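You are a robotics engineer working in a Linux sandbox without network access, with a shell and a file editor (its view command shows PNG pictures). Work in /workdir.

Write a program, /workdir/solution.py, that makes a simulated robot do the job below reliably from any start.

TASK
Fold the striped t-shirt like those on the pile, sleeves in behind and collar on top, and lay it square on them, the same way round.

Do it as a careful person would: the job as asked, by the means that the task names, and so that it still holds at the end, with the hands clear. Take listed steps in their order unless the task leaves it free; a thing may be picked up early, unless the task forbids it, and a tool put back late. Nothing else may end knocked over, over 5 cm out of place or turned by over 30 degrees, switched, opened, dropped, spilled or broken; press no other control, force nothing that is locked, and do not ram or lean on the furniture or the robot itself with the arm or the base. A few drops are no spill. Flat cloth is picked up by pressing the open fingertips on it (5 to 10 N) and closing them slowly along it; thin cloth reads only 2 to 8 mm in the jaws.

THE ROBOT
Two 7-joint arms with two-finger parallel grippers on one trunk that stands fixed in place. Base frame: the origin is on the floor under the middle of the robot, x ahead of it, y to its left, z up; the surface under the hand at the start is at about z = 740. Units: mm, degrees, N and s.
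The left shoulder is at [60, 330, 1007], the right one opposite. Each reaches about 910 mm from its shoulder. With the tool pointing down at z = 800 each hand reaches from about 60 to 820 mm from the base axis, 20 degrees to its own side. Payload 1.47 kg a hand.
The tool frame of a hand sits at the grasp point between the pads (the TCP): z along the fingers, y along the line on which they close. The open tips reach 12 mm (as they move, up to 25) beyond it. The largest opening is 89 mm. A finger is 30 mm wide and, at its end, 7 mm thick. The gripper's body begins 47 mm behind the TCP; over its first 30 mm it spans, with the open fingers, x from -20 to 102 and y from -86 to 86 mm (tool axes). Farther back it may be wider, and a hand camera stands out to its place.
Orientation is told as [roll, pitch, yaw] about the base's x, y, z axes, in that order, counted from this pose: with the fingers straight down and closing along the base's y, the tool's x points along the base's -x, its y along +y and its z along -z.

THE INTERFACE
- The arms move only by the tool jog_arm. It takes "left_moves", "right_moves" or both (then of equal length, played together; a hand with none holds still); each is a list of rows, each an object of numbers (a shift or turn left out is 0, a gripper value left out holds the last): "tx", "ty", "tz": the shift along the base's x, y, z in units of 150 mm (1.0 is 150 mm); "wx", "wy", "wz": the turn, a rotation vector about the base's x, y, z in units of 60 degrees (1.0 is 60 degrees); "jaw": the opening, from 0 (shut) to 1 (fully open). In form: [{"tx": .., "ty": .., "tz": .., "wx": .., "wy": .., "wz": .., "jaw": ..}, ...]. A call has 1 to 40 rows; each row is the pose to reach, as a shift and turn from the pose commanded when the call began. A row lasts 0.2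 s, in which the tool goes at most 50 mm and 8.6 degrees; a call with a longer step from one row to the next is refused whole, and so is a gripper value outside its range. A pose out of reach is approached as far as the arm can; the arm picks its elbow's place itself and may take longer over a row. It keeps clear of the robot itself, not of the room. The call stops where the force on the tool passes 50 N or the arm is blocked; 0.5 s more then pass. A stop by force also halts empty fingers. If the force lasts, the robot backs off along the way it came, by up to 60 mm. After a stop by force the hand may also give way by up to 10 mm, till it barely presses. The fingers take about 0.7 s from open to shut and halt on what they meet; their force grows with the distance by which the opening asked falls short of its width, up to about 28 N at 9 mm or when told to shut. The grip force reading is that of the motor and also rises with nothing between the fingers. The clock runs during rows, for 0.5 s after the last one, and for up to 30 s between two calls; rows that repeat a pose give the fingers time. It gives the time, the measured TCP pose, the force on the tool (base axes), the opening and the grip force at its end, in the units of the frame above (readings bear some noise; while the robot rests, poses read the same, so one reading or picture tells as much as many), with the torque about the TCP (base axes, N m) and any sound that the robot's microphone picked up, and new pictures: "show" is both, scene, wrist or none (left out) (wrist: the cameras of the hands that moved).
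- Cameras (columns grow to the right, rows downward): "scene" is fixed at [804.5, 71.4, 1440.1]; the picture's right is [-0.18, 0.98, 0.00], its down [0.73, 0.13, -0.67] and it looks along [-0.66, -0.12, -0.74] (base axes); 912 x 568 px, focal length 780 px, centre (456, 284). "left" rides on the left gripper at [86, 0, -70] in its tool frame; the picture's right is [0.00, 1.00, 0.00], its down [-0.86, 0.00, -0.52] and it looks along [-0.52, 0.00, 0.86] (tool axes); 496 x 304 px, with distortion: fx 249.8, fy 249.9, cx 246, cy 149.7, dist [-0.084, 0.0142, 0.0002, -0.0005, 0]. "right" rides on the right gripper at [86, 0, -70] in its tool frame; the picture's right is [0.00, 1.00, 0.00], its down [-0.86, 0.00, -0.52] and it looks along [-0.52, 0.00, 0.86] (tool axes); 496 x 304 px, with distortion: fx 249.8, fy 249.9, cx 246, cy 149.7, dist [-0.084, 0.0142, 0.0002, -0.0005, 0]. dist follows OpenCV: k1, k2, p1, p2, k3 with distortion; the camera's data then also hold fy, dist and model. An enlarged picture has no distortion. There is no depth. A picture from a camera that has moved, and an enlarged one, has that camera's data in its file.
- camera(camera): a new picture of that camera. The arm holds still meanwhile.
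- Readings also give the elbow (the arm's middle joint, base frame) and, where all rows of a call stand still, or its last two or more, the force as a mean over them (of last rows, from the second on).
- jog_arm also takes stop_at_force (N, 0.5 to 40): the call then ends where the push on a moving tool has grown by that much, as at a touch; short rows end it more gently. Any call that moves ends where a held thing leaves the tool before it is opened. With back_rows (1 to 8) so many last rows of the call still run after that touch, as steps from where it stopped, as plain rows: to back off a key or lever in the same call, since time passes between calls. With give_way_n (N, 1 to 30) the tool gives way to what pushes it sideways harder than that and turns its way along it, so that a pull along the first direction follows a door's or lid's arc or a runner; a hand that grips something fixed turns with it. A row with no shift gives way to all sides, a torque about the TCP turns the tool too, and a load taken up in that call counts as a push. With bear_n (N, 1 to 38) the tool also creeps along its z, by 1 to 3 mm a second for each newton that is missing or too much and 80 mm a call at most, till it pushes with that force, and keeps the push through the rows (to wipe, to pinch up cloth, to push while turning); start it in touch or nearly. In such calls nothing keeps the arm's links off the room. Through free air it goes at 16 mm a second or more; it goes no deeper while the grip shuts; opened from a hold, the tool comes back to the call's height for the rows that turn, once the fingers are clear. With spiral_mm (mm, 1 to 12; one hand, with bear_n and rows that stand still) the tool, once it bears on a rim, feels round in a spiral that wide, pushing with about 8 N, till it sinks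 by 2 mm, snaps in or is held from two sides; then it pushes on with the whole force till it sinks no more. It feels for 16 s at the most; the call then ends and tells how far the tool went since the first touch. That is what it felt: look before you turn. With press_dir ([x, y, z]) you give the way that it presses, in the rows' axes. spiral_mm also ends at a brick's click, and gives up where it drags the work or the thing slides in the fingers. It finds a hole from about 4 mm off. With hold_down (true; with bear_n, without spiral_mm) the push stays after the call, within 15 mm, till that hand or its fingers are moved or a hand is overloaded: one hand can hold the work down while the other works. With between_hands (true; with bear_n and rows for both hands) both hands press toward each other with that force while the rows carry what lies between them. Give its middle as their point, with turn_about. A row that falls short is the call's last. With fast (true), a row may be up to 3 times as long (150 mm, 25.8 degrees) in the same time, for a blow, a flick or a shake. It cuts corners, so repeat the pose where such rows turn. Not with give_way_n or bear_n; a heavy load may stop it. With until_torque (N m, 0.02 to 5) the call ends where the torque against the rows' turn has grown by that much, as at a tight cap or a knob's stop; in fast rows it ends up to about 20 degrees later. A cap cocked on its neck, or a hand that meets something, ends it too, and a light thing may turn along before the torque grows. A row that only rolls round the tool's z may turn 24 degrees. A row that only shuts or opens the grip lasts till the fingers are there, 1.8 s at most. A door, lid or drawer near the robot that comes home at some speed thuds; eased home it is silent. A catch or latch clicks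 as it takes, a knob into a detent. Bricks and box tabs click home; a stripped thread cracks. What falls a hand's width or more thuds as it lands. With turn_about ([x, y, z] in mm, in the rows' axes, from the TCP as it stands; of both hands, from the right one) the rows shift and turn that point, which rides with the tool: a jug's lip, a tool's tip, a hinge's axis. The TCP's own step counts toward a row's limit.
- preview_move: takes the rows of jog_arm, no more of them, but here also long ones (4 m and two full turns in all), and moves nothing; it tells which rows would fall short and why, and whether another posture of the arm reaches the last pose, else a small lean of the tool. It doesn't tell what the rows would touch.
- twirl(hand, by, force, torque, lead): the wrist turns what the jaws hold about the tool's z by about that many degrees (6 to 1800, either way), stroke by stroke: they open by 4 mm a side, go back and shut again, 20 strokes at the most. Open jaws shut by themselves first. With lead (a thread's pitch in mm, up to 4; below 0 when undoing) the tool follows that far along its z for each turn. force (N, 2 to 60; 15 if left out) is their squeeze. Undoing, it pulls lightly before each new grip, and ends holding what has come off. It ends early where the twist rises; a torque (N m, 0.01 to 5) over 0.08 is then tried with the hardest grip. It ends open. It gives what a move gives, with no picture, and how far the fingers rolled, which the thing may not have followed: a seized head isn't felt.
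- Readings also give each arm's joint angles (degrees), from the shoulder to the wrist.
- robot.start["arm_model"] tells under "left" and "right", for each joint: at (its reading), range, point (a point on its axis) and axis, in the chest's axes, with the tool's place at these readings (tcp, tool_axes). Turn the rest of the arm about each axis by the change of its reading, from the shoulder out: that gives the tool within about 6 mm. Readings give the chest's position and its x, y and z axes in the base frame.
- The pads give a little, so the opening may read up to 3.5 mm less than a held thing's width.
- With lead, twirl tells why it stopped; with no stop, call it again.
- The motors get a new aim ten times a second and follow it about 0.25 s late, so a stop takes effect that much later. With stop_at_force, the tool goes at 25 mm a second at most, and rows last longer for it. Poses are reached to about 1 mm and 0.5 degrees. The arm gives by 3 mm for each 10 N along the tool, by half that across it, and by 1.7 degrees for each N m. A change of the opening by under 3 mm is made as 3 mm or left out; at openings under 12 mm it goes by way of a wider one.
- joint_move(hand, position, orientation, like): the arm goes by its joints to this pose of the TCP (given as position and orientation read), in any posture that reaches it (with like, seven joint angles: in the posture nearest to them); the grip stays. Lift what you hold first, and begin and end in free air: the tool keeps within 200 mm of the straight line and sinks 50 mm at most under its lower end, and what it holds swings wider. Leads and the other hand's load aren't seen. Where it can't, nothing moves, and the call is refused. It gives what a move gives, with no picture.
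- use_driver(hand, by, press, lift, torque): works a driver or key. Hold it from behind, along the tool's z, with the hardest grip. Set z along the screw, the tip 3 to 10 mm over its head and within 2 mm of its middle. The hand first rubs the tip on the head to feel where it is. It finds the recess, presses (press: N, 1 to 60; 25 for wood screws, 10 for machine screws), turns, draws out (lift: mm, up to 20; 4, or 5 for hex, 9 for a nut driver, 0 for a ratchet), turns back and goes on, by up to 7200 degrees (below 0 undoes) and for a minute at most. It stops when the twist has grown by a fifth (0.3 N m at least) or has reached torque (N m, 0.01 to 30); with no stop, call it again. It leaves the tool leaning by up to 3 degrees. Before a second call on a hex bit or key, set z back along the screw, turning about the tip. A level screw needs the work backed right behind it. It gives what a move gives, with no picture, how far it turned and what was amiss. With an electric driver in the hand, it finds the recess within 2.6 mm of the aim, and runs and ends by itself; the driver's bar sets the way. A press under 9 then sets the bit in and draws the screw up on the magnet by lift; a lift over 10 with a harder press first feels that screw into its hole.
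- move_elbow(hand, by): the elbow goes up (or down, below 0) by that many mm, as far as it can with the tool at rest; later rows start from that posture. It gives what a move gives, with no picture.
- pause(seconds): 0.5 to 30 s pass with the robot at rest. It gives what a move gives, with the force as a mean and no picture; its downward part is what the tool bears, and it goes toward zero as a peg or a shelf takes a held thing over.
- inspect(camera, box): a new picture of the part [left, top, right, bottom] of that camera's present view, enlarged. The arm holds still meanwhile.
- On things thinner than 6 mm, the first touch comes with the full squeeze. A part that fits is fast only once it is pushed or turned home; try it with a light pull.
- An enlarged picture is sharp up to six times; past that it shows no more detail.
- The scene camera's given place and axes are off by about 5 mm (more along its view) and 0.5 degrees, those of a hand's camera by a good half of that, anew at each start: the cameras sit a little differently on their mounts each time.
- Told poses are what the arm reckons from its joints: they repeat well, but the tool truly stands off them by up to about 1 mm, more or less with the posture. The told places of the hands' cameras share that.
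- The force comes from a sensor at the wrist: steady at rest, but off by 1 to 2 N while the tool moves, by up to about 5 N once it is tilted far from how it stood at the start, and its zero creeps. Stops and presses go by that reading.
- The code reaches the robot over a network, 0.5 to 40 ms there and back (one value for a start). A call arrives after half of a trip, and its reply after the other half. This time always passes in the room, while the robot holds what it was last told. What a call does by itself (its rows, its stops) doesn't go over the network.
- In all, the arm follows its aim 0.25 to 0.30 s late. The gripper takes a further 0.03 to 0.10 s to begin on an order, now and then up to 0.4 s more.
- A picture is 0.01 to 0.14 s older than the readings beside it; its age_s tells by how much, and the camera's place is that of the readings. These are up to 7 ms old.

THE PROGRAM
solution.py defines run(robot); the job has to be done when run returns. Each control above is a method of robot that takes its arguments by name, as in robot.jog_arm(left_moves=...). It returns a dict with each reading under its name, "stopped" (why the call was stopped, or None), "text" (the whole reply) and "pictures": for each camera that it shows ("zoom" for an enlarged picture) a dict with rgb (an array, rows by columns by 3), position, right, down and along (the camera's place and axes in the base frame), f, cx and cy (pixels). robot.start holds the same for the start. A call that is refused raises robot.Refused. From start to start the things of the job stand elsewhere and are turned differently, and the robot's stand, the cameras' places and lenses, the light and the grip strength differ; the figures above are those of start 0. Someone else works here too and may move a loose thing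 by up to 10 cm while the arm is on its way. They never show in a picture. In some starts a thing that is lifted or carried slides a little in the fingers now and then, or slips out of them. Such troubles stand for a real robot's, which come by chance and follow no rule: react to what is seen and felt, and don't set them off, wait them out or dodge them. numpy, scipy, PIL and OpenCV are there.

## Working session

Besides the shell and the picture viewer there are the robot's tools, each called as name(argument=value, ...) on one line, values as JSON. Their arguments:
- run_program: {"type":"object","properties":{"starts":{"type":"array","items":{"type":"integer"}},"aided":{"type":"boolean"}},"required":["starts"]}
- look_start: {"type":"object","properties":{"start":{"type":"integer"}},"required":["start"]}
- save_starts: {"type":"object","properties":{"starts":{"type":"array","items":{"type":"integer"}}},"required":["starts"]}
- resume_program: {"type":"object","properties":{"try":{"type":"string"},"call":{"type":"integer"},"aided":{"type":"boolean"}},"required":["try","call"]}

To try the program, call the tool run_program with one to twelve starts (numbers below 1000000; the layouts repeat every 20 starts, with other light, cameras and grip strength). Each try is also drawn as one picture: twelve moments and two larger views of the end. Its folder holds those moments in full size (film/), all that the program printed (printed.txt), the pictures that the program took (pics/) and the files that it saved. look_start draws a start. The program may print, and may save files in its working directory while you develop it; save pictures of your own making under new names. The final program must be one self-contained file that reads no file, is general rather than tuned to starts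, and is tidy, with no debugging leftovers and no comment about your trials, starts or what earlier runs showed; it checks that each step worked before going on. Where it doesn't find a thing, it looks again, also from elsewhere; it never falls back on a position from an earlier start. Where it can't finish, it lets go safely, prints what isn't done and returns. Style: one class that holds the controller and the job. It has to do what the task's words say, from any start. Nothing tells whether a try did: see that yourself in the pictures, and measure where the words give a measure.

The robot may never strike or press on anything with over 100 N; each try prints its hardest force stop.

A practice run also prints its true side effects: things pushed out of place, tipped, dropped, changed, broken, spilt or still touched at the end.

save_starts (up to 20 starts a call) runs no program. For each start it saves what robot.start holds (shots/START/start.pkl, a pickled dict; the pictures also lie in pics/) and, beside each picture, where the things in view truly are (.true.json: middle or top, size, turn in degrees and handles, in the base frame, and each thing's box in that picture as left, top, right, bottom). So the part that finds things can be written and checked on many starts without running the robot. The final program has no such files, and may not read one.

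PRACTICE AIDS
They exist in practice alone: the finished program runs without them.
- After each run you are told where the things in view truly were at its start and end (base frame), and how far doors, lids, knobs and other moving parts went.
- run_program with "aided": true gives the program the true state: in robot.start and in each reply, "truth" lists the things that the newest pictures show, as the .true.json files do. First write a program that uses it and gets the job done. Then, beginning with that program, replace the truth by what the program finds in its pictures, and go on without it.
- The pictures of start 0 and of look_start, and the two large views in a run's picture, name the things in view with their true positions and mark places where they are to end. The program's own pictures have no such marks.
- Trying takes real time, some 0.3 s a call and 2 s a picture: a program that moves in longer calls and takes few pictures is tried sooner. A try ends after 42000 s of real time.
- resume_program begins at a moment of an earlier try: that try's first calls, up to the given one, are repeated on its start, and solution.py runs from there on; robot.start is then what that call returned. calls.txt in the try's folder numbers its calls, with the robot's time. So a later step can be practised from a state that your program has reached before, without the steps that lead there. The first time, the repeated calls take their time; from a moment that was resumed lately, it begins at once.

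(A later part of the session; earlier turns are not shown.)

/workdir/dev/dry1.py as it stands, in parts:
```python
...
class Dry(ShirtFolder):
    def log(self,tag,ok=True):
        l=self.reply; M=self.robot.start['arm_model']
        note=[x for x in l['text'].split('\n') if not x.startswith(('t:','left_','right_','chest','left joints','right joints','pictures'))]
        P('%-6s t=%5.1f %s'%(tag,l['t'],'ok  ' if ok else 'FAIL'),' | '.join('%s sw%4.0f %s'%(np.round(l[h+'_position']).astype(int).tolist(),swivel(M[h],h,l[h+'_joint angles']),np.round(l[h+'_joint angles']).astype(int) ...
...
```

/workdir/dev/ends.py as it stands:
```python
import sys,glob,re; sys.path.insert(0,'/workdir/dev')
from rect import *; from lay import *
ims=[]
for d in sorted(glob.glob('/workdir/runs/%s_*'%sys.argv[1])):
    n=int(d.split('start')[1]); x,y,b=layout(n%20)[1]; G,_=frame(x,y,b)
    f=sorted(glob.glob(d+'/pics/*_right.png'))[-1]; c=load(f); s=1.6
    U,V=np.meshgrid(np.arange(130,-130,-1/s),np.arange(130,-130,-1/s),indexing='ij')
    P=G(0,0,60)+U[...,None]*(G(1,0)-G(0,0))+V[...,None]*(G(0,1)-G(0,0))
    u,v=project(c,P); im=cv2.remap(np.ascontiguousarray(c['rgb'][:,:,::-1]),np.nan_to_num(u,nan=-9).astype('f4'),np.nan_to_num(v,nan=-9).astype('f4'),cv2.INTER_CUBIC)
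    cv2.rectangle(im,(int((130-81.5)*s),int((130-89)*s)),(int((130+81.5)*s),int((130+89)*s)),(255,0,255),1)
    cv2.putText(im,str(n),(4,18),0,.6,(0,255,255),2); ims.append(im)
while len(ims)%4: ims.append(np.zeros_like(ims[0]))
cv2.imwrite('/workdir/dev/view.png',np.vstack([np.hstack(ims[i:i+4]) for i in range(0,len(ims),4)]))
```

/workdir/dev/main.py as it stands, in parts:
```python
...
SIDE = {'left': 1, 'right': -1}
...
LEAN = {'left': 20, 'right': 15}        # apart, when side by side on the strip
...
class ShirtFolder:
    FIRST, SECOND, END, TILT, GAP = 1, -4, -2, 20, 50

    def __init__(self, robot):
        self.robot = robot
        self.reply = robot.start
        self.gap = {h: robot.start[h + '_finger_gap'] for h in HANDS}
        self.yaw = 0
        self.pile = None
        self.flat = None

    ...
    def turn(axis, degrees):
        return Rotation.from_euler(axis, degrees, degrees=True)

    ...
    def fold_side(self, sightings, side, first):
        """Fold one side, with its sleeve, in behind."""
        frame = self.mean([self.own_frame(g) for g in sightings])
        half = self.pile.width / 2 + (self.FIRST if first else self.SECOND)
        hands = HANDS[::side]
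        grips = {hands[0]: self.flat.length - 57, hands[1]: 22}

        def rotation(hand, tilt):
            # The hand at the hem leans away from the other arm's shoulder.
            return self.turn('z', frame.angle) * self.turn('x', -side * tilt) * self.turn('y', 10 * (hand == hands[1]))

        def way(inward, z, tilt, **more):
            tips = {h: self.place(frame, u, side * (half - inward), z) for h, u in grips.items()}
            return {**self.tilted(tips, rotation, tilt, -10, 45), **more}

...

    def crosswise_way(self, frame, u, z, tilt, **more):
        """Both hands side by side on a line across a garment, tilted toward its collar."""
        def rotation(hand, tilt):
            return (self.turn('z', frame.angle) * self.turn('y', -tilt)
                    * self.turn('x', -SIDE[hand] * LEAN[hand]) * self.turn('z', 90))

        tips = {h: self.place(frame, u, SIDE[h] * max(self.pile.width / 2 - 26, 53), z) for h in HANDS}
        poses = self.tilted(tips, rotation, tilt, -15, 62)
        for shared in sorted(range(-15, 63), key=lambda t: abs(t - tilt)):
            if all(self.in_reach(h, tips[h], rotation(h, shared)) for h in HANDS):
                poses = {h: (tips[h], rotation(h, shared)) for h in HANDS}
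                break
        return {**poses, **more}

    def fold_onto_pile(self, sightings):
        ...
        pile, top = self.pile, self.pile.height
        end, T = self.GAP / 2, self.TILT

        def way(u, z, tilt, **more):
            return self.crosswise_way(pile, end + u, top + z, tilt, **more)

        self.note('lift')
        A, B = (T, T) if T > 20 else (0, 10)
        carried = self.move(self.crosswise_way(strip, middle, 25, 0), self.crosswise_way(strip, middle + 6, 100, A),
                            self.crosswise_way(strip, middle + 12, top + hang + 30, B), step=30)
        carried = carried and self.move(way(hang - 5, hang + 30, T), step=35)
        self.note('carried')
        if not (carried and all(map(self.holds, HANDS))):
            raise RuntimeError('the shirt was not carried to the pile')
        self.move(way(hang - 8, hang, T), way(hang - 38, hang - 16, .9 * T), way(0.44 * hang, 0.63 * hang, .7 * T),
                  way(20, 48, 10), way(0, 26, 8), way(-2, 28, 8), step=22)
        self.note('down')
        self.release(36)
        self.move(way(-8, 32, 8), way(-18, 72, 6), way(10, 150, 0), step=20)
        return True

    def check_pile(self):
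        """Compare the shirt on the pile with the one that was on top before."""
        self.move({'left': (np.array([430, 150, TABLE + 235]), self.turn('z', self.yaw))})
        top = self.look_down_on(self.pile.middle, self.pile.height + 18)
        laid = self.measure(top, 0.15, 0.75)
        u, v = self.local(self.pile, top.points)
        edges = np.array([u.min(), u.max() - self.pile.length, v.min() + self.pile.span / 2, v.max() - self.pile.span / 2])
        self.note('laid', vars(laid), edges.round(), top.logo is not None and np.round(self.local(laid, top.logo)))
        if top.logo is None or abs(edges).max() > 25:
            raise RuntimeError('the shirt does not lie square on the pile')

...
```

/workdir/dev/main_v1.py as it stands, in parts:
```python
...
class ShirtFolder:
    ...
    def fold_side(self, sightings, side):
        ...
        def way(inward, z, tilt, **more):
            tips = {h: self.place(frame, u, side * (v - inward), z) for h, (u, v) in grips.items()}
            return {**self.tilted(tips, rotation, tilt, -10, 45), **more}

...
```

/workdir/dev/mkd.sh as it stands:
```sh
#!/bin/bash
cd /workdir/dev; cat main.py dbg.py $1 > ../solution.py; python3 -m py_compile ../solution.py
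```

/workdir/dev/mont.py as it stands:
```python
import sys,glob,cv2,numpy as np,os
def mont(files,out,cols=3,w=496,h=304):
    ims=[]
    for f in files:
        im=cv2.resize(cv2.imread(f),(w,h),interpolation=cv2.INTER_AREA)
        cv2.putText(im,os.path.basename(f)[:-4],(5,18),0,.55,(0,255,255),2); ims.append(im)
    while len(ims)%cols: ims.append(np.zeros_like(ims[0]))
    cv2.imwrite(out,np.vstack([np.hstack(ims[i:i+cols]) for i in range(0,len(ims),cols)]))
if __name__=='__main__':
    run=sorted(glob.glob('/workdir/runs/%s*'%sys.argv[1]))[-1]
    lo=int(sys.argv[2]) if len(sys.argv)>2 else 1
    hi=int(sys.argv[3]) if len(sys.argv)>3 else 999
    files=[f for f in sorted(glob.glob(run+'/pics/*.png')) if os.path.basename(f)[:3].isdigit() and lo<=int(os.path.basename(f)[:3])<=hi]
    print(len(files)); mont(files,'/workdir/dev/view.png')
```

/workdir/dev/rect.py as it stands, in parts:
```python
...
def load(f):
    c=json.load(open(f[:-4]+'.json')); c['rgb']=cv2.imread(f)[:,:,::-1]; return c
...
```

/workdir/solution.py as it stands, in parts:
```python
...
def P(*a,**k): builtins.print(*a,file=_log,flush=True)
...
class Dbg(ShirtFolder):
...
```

View /workdir/dev/view.png

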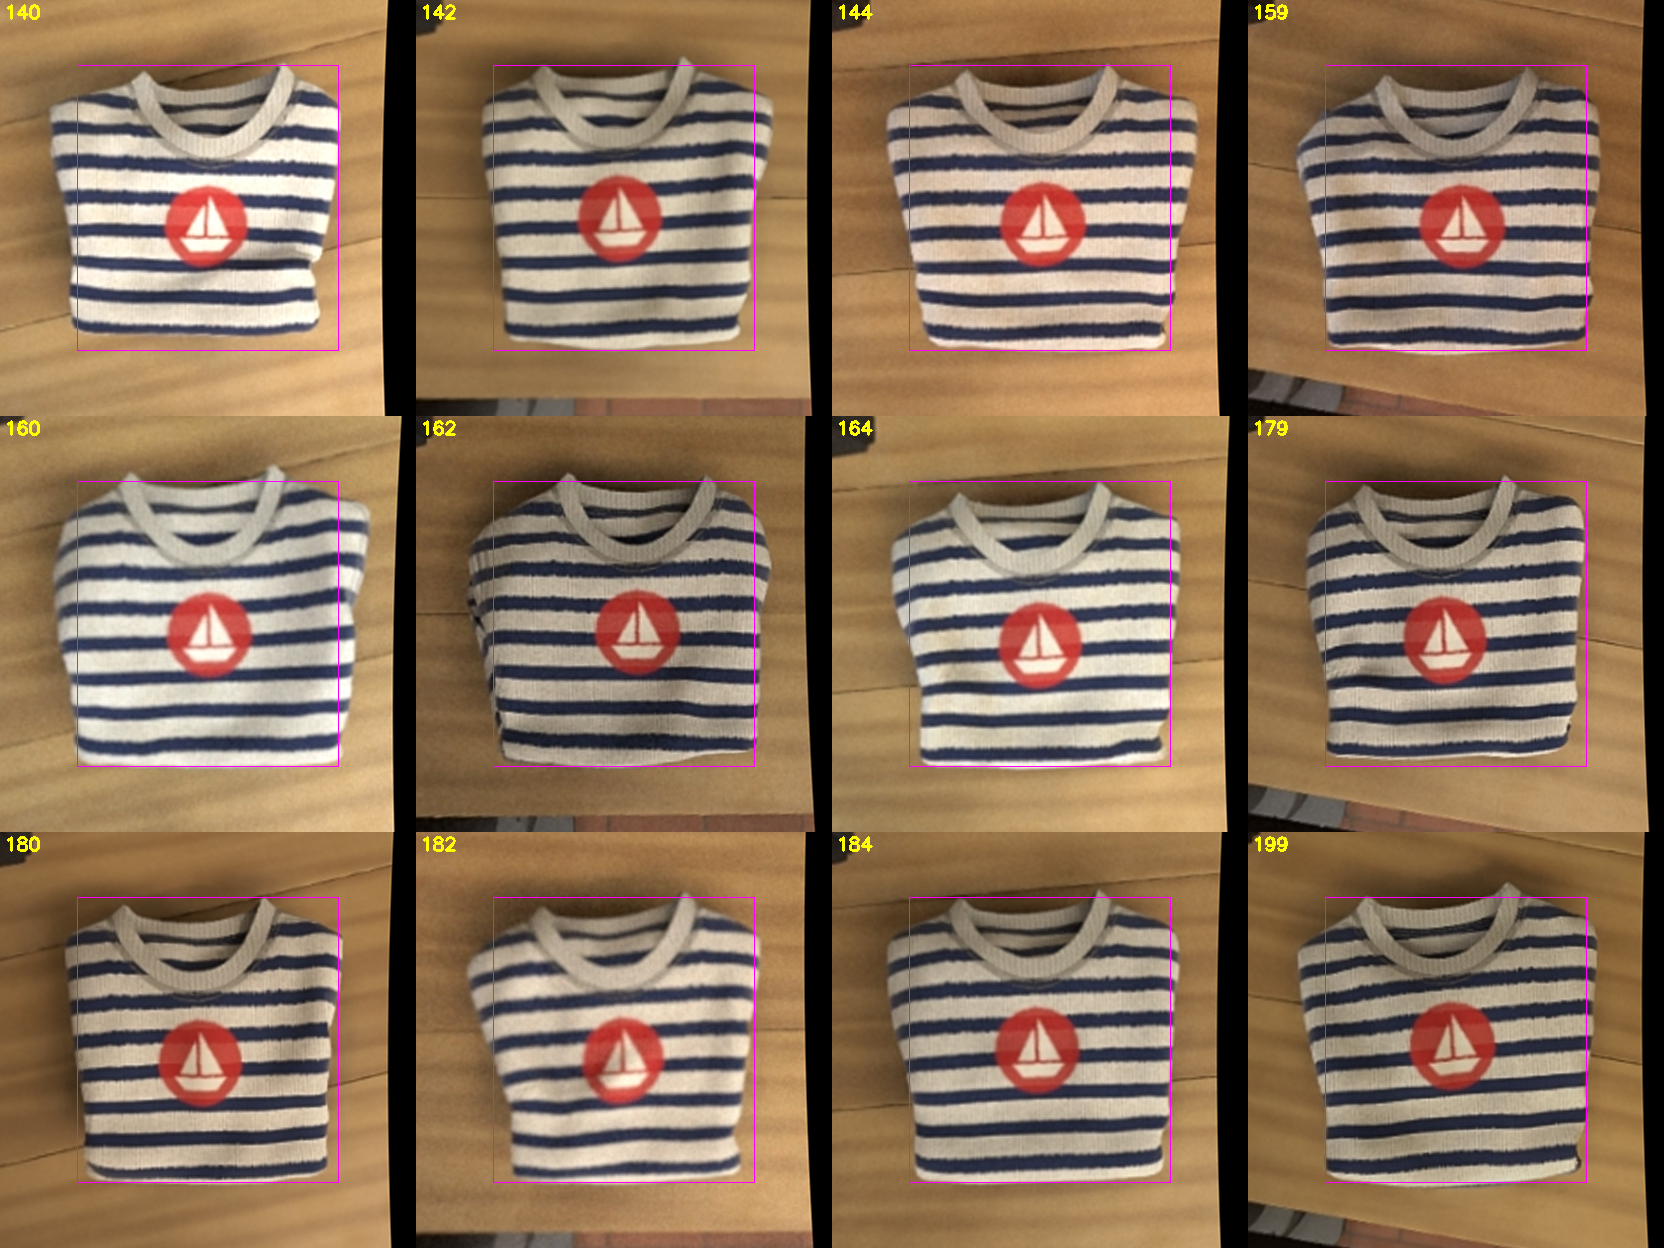

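```bash
cd /workdir/dev; for s in 140 142 144 159 160 162 164 179 180 182 184 199; do echo $s $(grep CORN ../runs/021_start$s/log.txt | sed -n '1p' | cut -c9-) '|' $(grep CORN ../runs/021_start$s/log.txt | sed -n '5p'| cut -c9-) '|' $(grep CORN ../runs/021_start$s/log.txt | tail -1 | cut -c9-); done; ls ../runs/021_start162/pics/*.png | tr '\n' ' ' | sed 's#../runs/021_start162/pics/##g'; python3 - <<'EOF'
import glob,cv2,numpy as np
from mont import mont
fs=[]
for n in (140,144,159,160,162,164,179,180,182,184,199,142):
    d='/workdir/runs/021_start%d'%n
    l=sorted(glob.glob(d+'/pics/*_scene.png'))[-8]
    im=cv2.imread(l)[168:,100:740]; cv2.putText(im,d[-3:],(500,20),0,.7,(0,255,255),2); f='/tmp/%s.png'%d[-3:]; cv2.imwrite(f,im); fs.append(f)
mont(fs,'view.png',cols=3,w=640,h=400)
EOF
```

```text
140 z0 hL[-182, 35, 2] hR[-180, -35, 2] sR[84, 29, 5] sL[81, 6, 1] nk[157, 0, 2] | z220 hL[-8, 73, -158] hR[-2, -37, -159] sR[16, 23, -95] sL[-2, 1, -108] nk[36, -7, -142] | z40 hL[69, 85, 0] hR[70, -43, 9] sR[27, 25, 26] sL[34, 2, 15] nk[72, -10, 7]
142 z0 hL[-184, 32, 2] hR[-175, -22, 1] sR[92, 33, 6] sL[83, -1, 1] nk[157, 5, 2] | z222 hL[5, 51, -158] hR[3, -39, -152] sR[14, 13, -121] sL[-7, -7, -107] nk[26, 8, -155] | z40 hL[70, 53, 13] hR[67, -45, 10] sR[56, 7, 9] sL[30, -9, 5] nk[89, 7, 1]
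144 z0 hL[-182, 40, 2] hR[-179, -34, 1] sR[92, 35, 9] sL[81, 2, 1] nk[157, 3, 2] | z216 hL[0, 79, -156] hR[-6, -50, -147] sR[18, 7, -117] sL[1, 2, -112] nk[31, 4, -149] | z40 hL[70, 86, 0] hR[59, -50, 13] sR[53, 7, 18] sL[36, -2, 7] nk[81, 6, 2]
159 z0 hL[-182, 37, 2] hR[-178, -37, 1] sR[86, 30, 6] sL[75, 1, 1] nk[156, 0, 2] | z220 hL[2, 62, -158] hR[-11, -39, -152] sR[20, 11, -103] sL[3, 20, -105] nk[29, -1, -146] | z40 hL[68, 88, -2] hR[54, -37, 17] sR[23, 15, 13] sL[24, 22, 5] nk[77, 1, 2]
160 z0 hL[-181, 40, 2] hR[-178, -36, 1] sR[87, 27, 6] sL[69, -2, 1] nk[156, 2, 2] | z221 hL[9, 57, -150] hR[-3, -52, -148] sR[14, 6, -112] sL[12, 40, -117] nk[39, 11, -146] | z40 hL[62, 65, 11] hR[58, -57, 9] sR[43, 5, 8] sL[48, 45, 8] nk[87, 12, 2]
162 z0 hL[-181, 33, 2] hR[-181, -36, 2] sR[84, 16, 6] sL[73, -5, 1] nk[156, -1, 2] | z225 hL[4, 81, -149] hR[-11, -37, -156] sR[7, 11, -106] sL[-3, 34, -125] nk[32, -15, -148] | z40 hL[38, 114, -38] hR[57, -37, 17] sR[39, 12, 10] sL[42, 34, 6] nk[90, -12, 1]
164 z0 hL[-183, 36, 2] hR[-180, -35, 1] sR[88, 30, 5] sL[70, -19, 1] nk[156, 1, 2] | z221 hL[3, 53, -157] hR[-5, -26, -146] sR[21, 16, -108] sL[4, -1, -101] nk[38, 11, -145] | z40 hL[64, 53, 13] hR[59, -22, 13] sR[43, 15, 15] sL[28, -1, 5] nk[82, 11, 2]
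179 z0 hL[-182, 30, 2] hR[-180, -32, 2] sR[86, 33, 9] sL[79, 23, 1] nk[156, -1, 2] | z222 hL[-4, 36, -158] hR[-6, -35, -158] sR[19, 24, -97] sL[-10, 3, -104] nk[32, 6, -141] | z40 hL[73, 49, 8] hR[59, -49, 10] sR[34, 29, 18] sL[25, 2, 7] nk[80, 13, 3]
180 z0 hL[-181, 39, 2] hR[-178, -32, 1] sR[90, 25, 5] sL[79, -8, 1] nk[156, 4, 2] | z209 hL[-1, 37, -145] hR[0, -49, -147] sR[18, 22, -92] sL[-7, -2, -91] nk[33, 13, -133] | z40 hL[64, 38, 12] hR[74, -53, 8] sR[35, 22, 19] sL[24, -8, 11] nk[79, 10, 5]
182 z0 hL[-183, 33, 2] hR[-180, -25, 2] sR[85, 27, 5] sL[78, -14, 1] nk[157, 4, 2] | z216 hL[4, 44, -149] hR[-1, -26, -144] sR[19, 15, -97] sL[0, -1, -103] nk[46, -1, -124] | z40 hL[73, 57, 8] hR[64, -26, 15] sR[43, 15, 16] sL[34, -2, 5] nk[78, 0, 6]
184 z0 hL[-182, 33, 2] hR[-181, -31, 1] sR[90, 26, 8] sL[83, -12, 1] nk[155, 1, 2] | z211 hL[2, 37, -144] hR[-2, -28, -144] sR[12, 16, -100] sL[-7, 16, -108] nk[33, 6, -141] | z40 hL[60, 41, 19] hR[62, -26, 16] sR[45, 14, 19] sL[42, 13, 7] nk[85, 5, 2]
199 z0 hL[-180, 35, 2] hR[-180, -35, 1] sR[91, 32, 8] sL[67, 0, 1] nk[156, 0, 2] | z216 hL[10, 62, -146] hR[-20, -33, -135] sR[10, 11, -107] sL[-5, 14, -96] nk[36, 11, -137] | z40 hL[57, 98, -9] hR[48, -27, 6] sR[41, 15, 9] sL[21, 12, 5] nk[84, 12, 2]
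000_left.png 000_right.png 000_scene.png 003_left.png 004_right.png 007_right.png 009_right.png 011_left.png 012_right.png 013_scene.png 020_left.png 021_right.png 031_left.png 032_right.png 033_scene.png 039_left.png 040_right.png 051_left.png 052_right.png 053_scene.png 054_right.png 060_left.png 061_right.png 066_left.png 067_scene.png 069_left.png 070_scene.png 072_left.png 073_scene.png 075_left.png 076_scene.png 078_left.png 079_scene.png 081_left.png 082_scene.png 084_left.png 085_scene.png 087_left.png 088_scene.png 090_left.png 091_scene.png 093_left.png 094_scene.png 100_right.png 101_right.png 
```

View /workdir/dev/view.png

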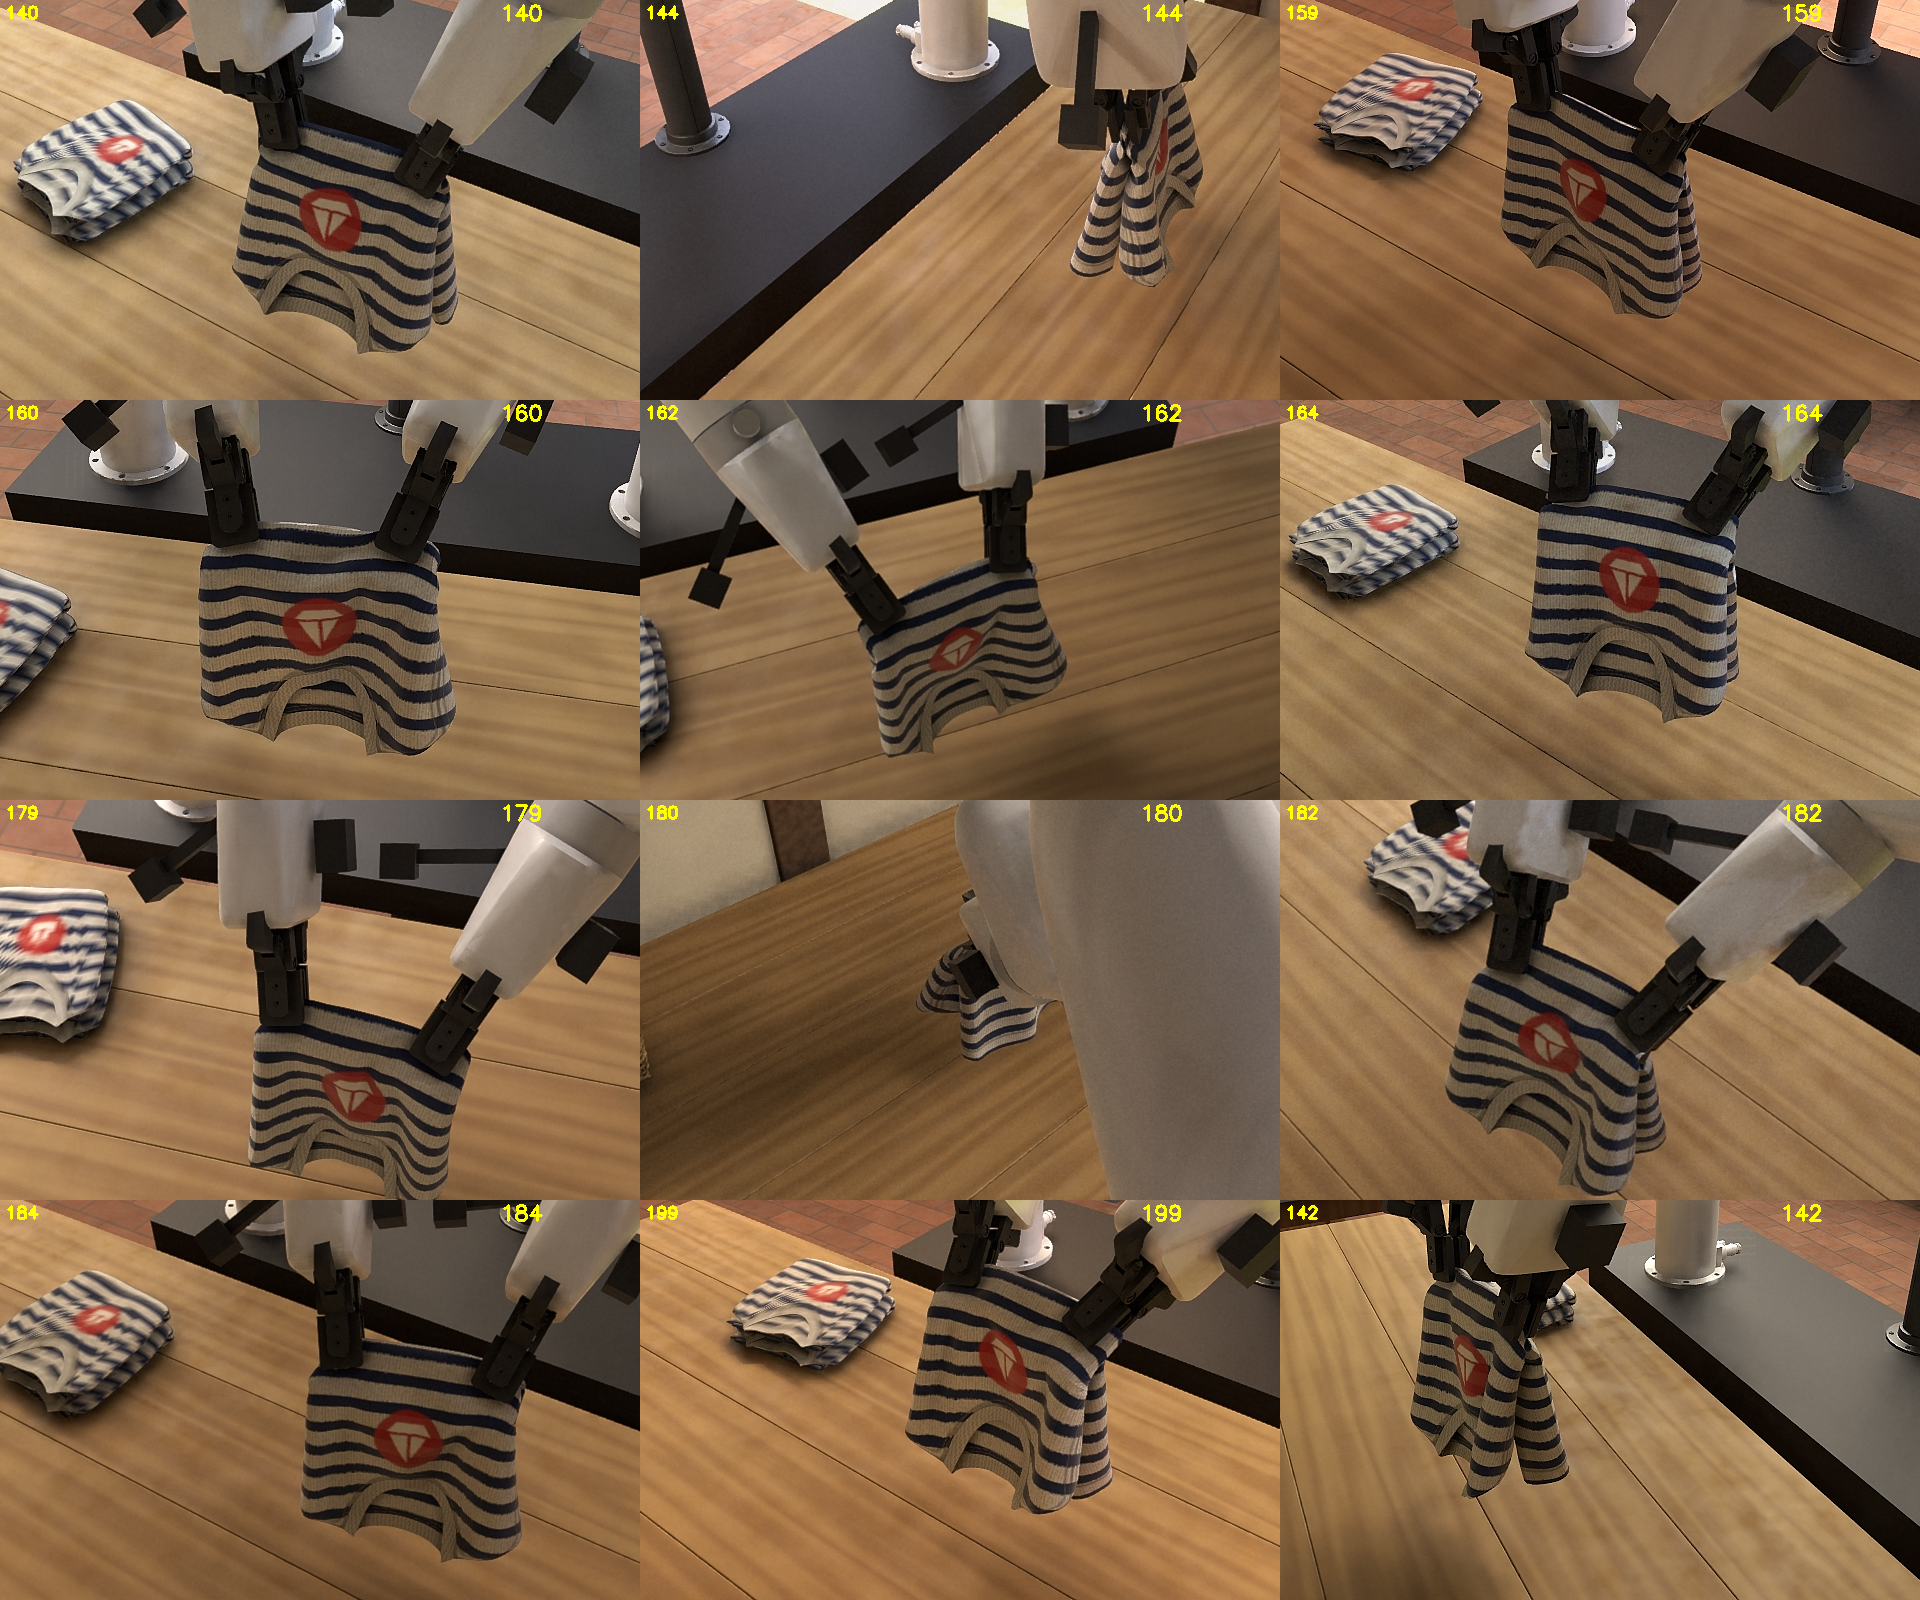

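```bash
cd /workdir/dev; python3 - <<'EOF'
s=open('main.py').read()
def rep(a,b,n=1):
    global s
    assert s.count(a)==n,(s.count(a),a)
    s=s.replace(a,b)
rep("    FIRST, SECOND, END, TILT, GAP = 1, -4, -2, 20, 50\n","    FIRST, SECOND, END, TILT, GAP, ROLL, NEAR = -5, -10, 1, 20, 70, 0, 0\n")
rep("grips = {hands[0]: self.flat.length - 57, hands[1]: 22}","grips = {hands[0]: (self.flat.length - 57, half), hands[1]: (22, half - 4)}")
rep("side * (half - inward), z) for h, u in grips.items()}","side * (v - inward), z) for h, (u, v) in grips.items()}")
rep("def crosswise_way(self, frame, u, z, tilt, **more):","def crosswise_way(self, frame, u, z, tilt, gather=0, **more):")
rep("self.turn('x', -SIDE[hand] * LEAN[hand])","self.turn('x', -SIDE[hand] * (LEAN[hand] + gather * self.ROLL))")
rep("SIDE[h] * max(self.pile.width / 2 - 26, 53), z)","SIDE[h] * (53 - gather * self.NEAR), z)")
rep("""        def way(u, z, tilt, **more):
            return self.crosswise_way(pile, end + u, top + z, tilt, **more)
""","""        def way(u, z, tilt, gather=0):
            return self.crosswise_way(pile, end + u, top + z, tilt, gather)
""")
rep("middle + 6, 100, A)","middle + 6, 100, A, 1)")
rep("top + hang + 30, B)","top + hang + 30, B, 1)")
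rep("way(hang - 5, hang + 30, T)","way(hang - 5, hang + 30, T, 1)")
rep("way(hang - 8, hang, T), way(hang - 38, hang - 16, .9 * T), way(0.44 * hang, 0.63 * hang, .7 * T),","way(hang - 8, hang, T, 1), way(hang - 38, hang - 16, .9 * T, 1), way(0.44 * hang, 0.63 * hang, .7 * T, 1),")
rep("way(20, 48, 10), way","way(20, 48, 10, 0.3), way")
rep("self.pile.middle, self.pile.height + 18)","self.pile.middle, self.pile.height + 7)")
open('main.py','w').write(s)
s=open('ends.py').read()
rep("G(0,0,60)","G(0,0,48)")
open('ends.py','w').write(s)
EOF
cat > mkvar.py <<'EOF'
# usage: mkvar.py "names" "[values,...]" "[[starts],...]"
import sys,pickle
names,vals,groups=sys.argv[1],eval(sys.argv[2]),eval(sys.argv[3])
tab=[(v,list(map(float,pickle.load(open('/workdir/shots/%d/start.pkl'%n,'rb'))['left_position']))) for v,ns in enumerate(groups) for n in ns]
open('/workdir/dev/var.py','w').write('''
TAB=%r
def run(robot):
    d=Dbg(robot); v=min(TAB,key=lambda t:np.linalg.norm(np.array(t[1])-robot.start['left_position']))[0]
    %s=%r[v]; P('>> variant',v); d.run()
'''%(tab,','.join('d.'+n for n in names.split())+',',vals))
EOF
cat > corn.sh <<'EOF'
for d in /workdir/runs/$1_*; do f=$d/log.txt; echo ${d##*start} $(grep variant $f | cut -c12-) $(grep CORN $f | sed -n '1p' | cut -c12-) '|' $(grep CORN $f | sed -n '5p'| cut -c14-) '|' $(grep CORN $f | tail -1 | cut -c13-); done
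EOF
python3 mkvar.py "ROLL NEAR" "[(0,0),(8,3),(16,6)]" "[[140,142,144,159],[160,162,164,179],[180,182,184,199]]"; ./mkd.sh var.py; tail -5 ../solution.py | cut -c1-200
```

```text
TAB=[(0, [427.0, 179.8, 1035.8]), (0, [481.7, 264.6, 1010.4]), (0, [437.8, 149.5, 992.1]), (0, [433.8, 161.2, 1066.2]), (1, [367.8, 133.7, 1078.5]), (1, [590.2, 311.0, 1000.5]), (1, [474.3, 247.1, 101
def run(robot):
    d=Dbg(robot); v=min(TAB,key=lambda t:np.linalg.norm(np.array(t[1])-robot.start['left_position']))[0]
    d.ROLL,d.NEAR,=[(0, 0), (8, 3), (16, 6)][v]; P('>> variant',v); d.run()
```

run_program(starts=[140,142,144,159,160,162,164,179,180,182,184,199], aided=true)

```text
start 140: the program ran to its end; ended at 120 s after 87 calls; force stops 0; side effects: none; picture: runs/022_start140/film.png
truly, at the start (base frame, mm): striped t-shirt middle [461.0, -4.0, 742.0], its own corners (two of the hem, then the upper outer ends) [[267.0, 112.0, 742.0], [292.0, -156.0, 744.0], [568.0, -204.0, 743.0], [528.0, 212.0, 743.0]], the middle of its top edge [621.0, 11.0, 742.0], 100% lying open; folded striped t-shirt middle [414.0, -357.0, 770.0], turned -104.0 degrees; folded striped t-shirt middle [422.0, -363.0, 750.0], turned -107.0 degrees
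truly, at the end (base frame, mm): striped t-shirt middle [413.0, -352.0, 795.0], its own corners (two of the hem, then the upper outer ends) [[504.0, -324.0, 785.0], [478.0, -388.0, 788.0], [454.0, -324.0, 800.0], [444.0, -395.0, 790.0]], the middle of its top edge [497.0, -369.0, 783.0], 26% lying open; folded striped t-shirt middle [414.0, -357.0, 770.0], turned -104.0 degrees; folded striped t-shirt middle [422.0, -363.0, 750.0], turned -107.0 degrees

start 142: the program ran to its end; ended at 129 s after 87 calls; force stops 0; side effects: none; picture: runs/022_start142/film.png
truly, at the start (base frame, mm): striped t-shirt middle [500.0, 29.0, 742.0], its own corners (two of the hem, then the upper outer ends) [[298.0, 131.0, 742.0], [344.0, -134.0, 744.0], [622.0, -162.0, 743.0], [552.0, 250.0, 743.0]], the middle of its top edge [659.0, 56.0, 742.0], 100% lying open; folded striped t-shirt middle [350.0, -336.0, 770.0], turned -90.0 degrees; folded striped t-shirt middle [358.0, -333.0, 750.0], turned -92.0 degrees
truly, at the end (base frame, mm): striped t-shirt middle [344.0, -334.0, 796.0], its own corners (two of the hem, then the upper outer ends) [[418.0, -293.0, 784.0], [403.0, -358.0, 788.0], [387.0, -295.0, 797.0], [372.0, -350.0, 788.0]], the middle of its top edge [438.0, -325.0, 781.0], 28% lying open; folded striped t-shirt middle [350.0, -336.0, 770.0], turned -90.0 degrees; folded striped t-shirt middle [358.0, -333.0, 750.0], turned -92.0 degrees

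start 144: the program ran to its end; ended at 113 s after 87 calls; force stops 0; side effects: none; picture: runs/022_start144/film.png
truly, at the start (base frame, mm): striped t-shirt middle [445.0, 73.0, 742.0], its own corners (two of the hem, then the upper outer ends) [[234.0, 155.0, 742.0], [306.0, -105.0, 744.0], [585.0, -105.0, 743.0], [474.0, 298.0, 743.0]], the middle of its top edge [601.0, 116.0, 742.0], 100% lying open; folded striped t-shirt middle [397.0, -356.0, 770.0], turned -95.0 degrees; folded striped t-shirt middle [405.0, -358.0, 750.0], turned -98.0 degrees
truly, at the end (base frame, mm): striped t-shirt middle [389.0, -351.0, 793.0], its own corners (two of the hem, then the upper outer ends) [[465.0, -314.0, 795.0], [445.0, -382.0, 794.0], [439.0, -325.0, 793.0], [429.0, -377.0, 792.0]], the middle of its top edge [477.0, -353.0, 782.0], 29% lying open; folded striped t-shirt middle [397.0, -356.0, 770.0], turned -95.0 degrees

start 159: the program ran to its end; ended at 125 s after 87 calls; force stops 0; side effects: none; picture: runs/022_start159/film.png
truly, at the start (base frame, mm): striped t-shirt middle [470.0, -37.0, 742.0], its own corners (two of the hem, then the upper outer ends) [[295.0, 107.0, 742.0], [281.0, -162.0, 744.0], [547.0, -250.0, 743.0], [568.0, 167.0, 743.0]], the middle of its top edge [630.0, -45.0, 742.0], 100% lying open; folded striped t-shirt middle [354.0, -413.0, 770.0], turned -80.0 degrees; folded striped t-shirt middle [363.0, -402.0, 750.0], turned -82.0 degrees
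truly, at the end (base frame, mm): striped t-shirt middle [344.0, -411.0, 794.0], its own corners (two of the hem, then the upper outer ends) [[415.0, -378.0, 784.0], [422.0, -436.0, 789.0], [381.0, -363.0, 797.0], [398.0, -415.0, 786.0]], the middle of its top edge [432.0, -390.0, 782.0], 28% lying open; folded striped t-shirt middle [354.0, -413.0, 770.0], turned -80.0 degrees; folded striped t-shirt middle [363.0, -402.0, 750.0], turned -82.0 degrees

start 160: the program ran to its end; ended at 115 s after 87 calls; force stops 0; side effects: none; picture: runs/022_start160/film.png
truly, at the start (base frame, mm): striped t-shirt middle [461.0, -5.0, 742.0], its own corners (two of the hem, then the upper outer ends) [[267.0, 112.0, 742.0], [292.0, -156.0, 744.0], [567.0, -205.0, 743.0], [528.0, 212.0, 743.0]], the middle of its top edge [621.0, 10.0, 742.0], 100% lying open; folded striped t-shirt middle [414.0, -357.0, 770.0], turned -105.0 degrees; folded striped t-shirt middle [422.0, -363.0, 750.0], turned -107.0 degrees
truly, at the end (base frame, mm): striped t-shirt middle [401.0, -352.0, 797.0], its own corners (two of the hem, then the upper outer ends) [[464.0, -359.0, 794.0], [429.0, -418.0, 787.0], [456.0, -324.0, 800.0], [422.0, -378.0, 792.0]], the middle of its top edge [499.0, -366.0, 782.0], 28% lying open; folded striped t-shirt middle [414.0, -357.0, 770.0], turned -104.0 degrees; folded striped t-shirt middle [422.0, -363.0, 750.0], turned -107.0 degrees

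start 162: the program ran to its end; ended at 128 s after 87 calls; force stops 0; side effects: none; picture: runs/022_start162/film.png
truly, at the start (base frame, mm): striped t-shirt middle [500.0, 29.0, 742.0], its own corners (two of the hem, then the upper outer ends) [[298.0, 131.0, 742.0], [344.0, -134.0, 744.0], [622.0, -162.0, 743.0], [552.0, 250.0, 743.0]], the middle of its top edge [659.0, 56.0, 742.0], 100% lying open; folded striped t-shirt middle [350.0, -336.0, 770.0], turned -90.0 degrees; folded striped t-shirt middle [358.0, -333.0, 750.0], turned -92.0 degrees; wicker basket middle [820.0, 490.0, 805.0], turned -87.0 degrees
truly, at the end (base frame, mm): striped t-shirt middle [340.0, -331.0, 797.0], its own corners (two of the hem, then the upper outer ends) [[411.0, -284.0, 784.0], [400.0, -353.0, 792.0], [367.0, -286.0, 798.0], [378.0, -360.0, 791.0]], the middle of its top edge [434.0, -319.0, 782.0], 27% lying open; folded striped t-shirt middle [350.0, -336.0, 770.0], turned -90.0 degrees; folded striped t-shirt middle [358.0, -333.0, 750.0], turned -92.0 degrees

start 164: the program ran to its end; ended at 116 s after 87 calls; force stops 0; side effects: none; picture: runs/022_start164/film.png
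truly, at the start (base frame, mm): striped t-shirt middle [445.0, 73.0, 742.0], its own corners (two of the hem, then the upper outer ends) [[234.0, 155.0, 742.0], [306.0, -105.0, 744.0], [585.0, -105.0, 743.0], [474.0, 298.0, 743.0]], the middle of its top edge [601.0, 116.0, 742.0], 100% lying open; folded striped t-shirt middle [397.0, -356.0, 770.0], turned -95.0 degrees; folded striped t-shirt middle [405.0, -358.0, 750.0], turned -98.0 degrees
truly, at the end (base frame, mm): striped t-shirt middle [388.0, -350.0, 798.0], its own corners (two of the hem, then the upper outer ends) [[455.0, -351.0, 784.0], [447.0, -379.0, 786.0], [420.0, -319.0, 800.0], [427.0, -393.0, 796.0]], the middle of its top edge [480.0, -346.0, 782.0], 25% lying open; folded striped t-shirt middle [397.0, -356.0, 770.0], turned -95.0 degrees; folded striped t-shirt middle [405.0, -358.0, 750.0], turned -98.0 degrees

start 179: the program ran to its end; ended at 116 s after 87 calls; force stops 0; side effects: none; picture: runs/022_start179/film.png
truly, at the start (base frame, mm): striped t-shirt middle [470.0, -37.0, 742.0], its own corners (two of the hem, then the upper outer ends) [[295.0, 107.0, 742.0], [281.0, -162.0, 744.0], [547.0, -250.0, 743.0], [568.0, 167.0, 743.0]], the middle of its top edge [630.0, -45.0, 742.0], 100% lying open; folded striped t-shirt middle [354.0, -413.0, 770.0], turned -80.0 degrees; folded striped t-shirt middle [363.0, -402.0, 750.0], turned -82.0 degrees
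truly, at the end (base frame, mm): striped t-shirt middle [345.0, -413.0, 798.0], its own corners (two of the hem, then the upper outer ends) [[420.0, -385.0, 789.0], [417.0, -428.0, 788.0], [368.0, -382.0, 798.0], [375.0, -444.0, 793.0]], the middle of its top edge [431.0, -394.0, 782.0], 25% lying open; folded striped t-shirt middle [354.0, -413.0, 770.0], turned -80.0 degrees; folded striped t-shirt middle [363.0, -402.0, 750.0], turned -82.0 degrees

start 180: the program ran to its end; ended at 118 s after 87 calls; force stops 0; side effects: none; picture: runs/022_start180/film.png
truly, at the start (base frame, mm): striped t-shirt middle [461.0, -4.0, 742.0], its own corners (two of the hem, then the upper outer ends) [[267.0, 112.0, 742.0], [292.0, -156.0, 744.0], [568.0, -204.0, 743.0], [528.0, 212.0, 743.0]], the middle of its top edge [621.0, 11.0, 742.0], 100% lying open; folded striped t-shirt middle [414.0, -357.0, 770.0], turned -104.0 degrees; folded striped t-shirt middle [422.0, -363.0, 750.0], turned -107.0 degrees; wicker basket middle [820.0, 490.0, 805.0], turned -87.0 degrees
truly, at the end (base frame, mm): striped t-shirt middle [405.0, -353.0, 798.0], its own corners (two of the hem, then the upper outer ends) [[457.0, -361.0, 782.0], [441.0, -406.0, 786.0], [456.0, -322.0, 803.0], [439.0, -377.0, 786.0]], the middle of its top edge [492.0, -366.0, 784.0], 26% lying open; folded striped t-shirt middle [414.0, -357.0, 770.0], turned -104.0 degrees; folded striped t-shirt middle [422.0, -363.0, 750.0], turned -107.0 degrees

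start 182: the program ran to its end; ended at 127 s after 87 calls; force stops 0; side effects: none; picture: runs/022_start182/film.png
truly, at the start (base frame, mm): striped t-shirt middle [500.0, 29.0, 742.0], its own corners (two of the hem, then the upper outer ends) [[298.0, 131.0, 742.0], [344.0, -135.0, 744.0], [622.0, -163.0, 743.0], [552.0, 249.0, 743.0]], the middle of its top edge [659.0, 56.0, 742.0], 100% lying open; folded striped t-shirt middle [350.0, -336.0, 770.0], turned -90.0 degrees; folded striped t-shirt middle [358.0, -333.0, 750.0], turned -92.0 degrees
truly, at the end (base frame, mm): striped t-shirt middle [342.0, -335.0, 800.0], its own corners (two of the hem, then the upper outer ends) [[405.0, -294.0, 783.0], [384.0, -335.0, 798.0], [379.0, -315.0, 798.0], [370.0, -358.0, 795.0]], the middle of its top edge [434.0, -334.0, 782.0], 25% lying open; folded striped t-shirt middle [350.0, -336.0, 770.0], turned -90.0 degrees; folded striped t-shirt middle [358.0, -333.0, 750.0], turned -92.0 degrees

start 184: the program ran to its end; ended at 118 s after 87 calls; force stops 0; side effects: none; picture: runs/022_start184/film.png
truly, at the start (base frame, mm): striped t-shirt middle [445.0, 73.0, 742.0], its own corners (two of the hem, then the upper outer ends) [[234.0, 155.0, 742.0], [306.0, -105.0, 744.0], [585.0, -105.0, 743.0], [474.0, 298.0, 743.0]], the middle of its top edge [601.0, 116.0, 742.0], 100% lying open; folded striped t-shirt middle [397.0, -356.0, 770.0], turned -95.0 degrees; folded striped t-shirt middle [405.0, -358.0, 750.0], turned -98.0 degrees
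truly, at the end (base frame, mm): striped t-shirt middle [386.0, -352.0, 798.0], its own corners (two of the hem, then the upper outer ends) [[447.0, -342.0, 783.0], [427.0, -366.0, 786.0], [431.0, -315.0, 799.0], [418.0, -360.0, 782.0]], the middle of its top edge [479.0, -362.0, 782.0], 27% lying open; folded striped t-shirt middle [397.0, -356.0, 770.0], turned -95.0 degrees; folded striped t-shirt middle [405.0, -358.0, 750.0], turned -98.0 degrees

start 199: the program ran to its end; ended at 134 s after 87 calls; force stops 0; side effects: none; picture: runs/022_start199/film.png
truly, at the start (base frame, mm): striped t-shirt middle [470.0, -37.0, 742.0], its own corners (two of the hem, then the upper outer ends) [[295.0, 107.0, 742.0], [281.0, -162.0, 744.0], [547.0, -250.0, 743.0], [568.0, 167.0, 743.0]], the middle of its top edge [630.0, -45.0, 742.0], 100% lying open; folded striped t-shirt middle [354.0, -413.0, 770.0], turned -80.0 degrees; folded striped t-shirt middle [363.0, -402.0, 750.0], turned -82.0 degrees
truly, at the end (base frame, mm): striped t-shirt middle [351.0, -410.0, 798.0], its own corners (two of the hem, then the upper outer ends) [[409.0, -398.0, 784.0], [389.0, -417.0, 786.0], [395.0, -362.0, 796.0], [401.0, -409.0, 784.0]], the middle of its top edge [443.0, -385.0, 778.0], 28% lying open; folded striped t-shirt middle [354.0, -413.0, 770.0], turned -80.0 degrees; folded striped t-shirt middle [363.0, -402.0, 750.0], turned -82.0 degrees
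```

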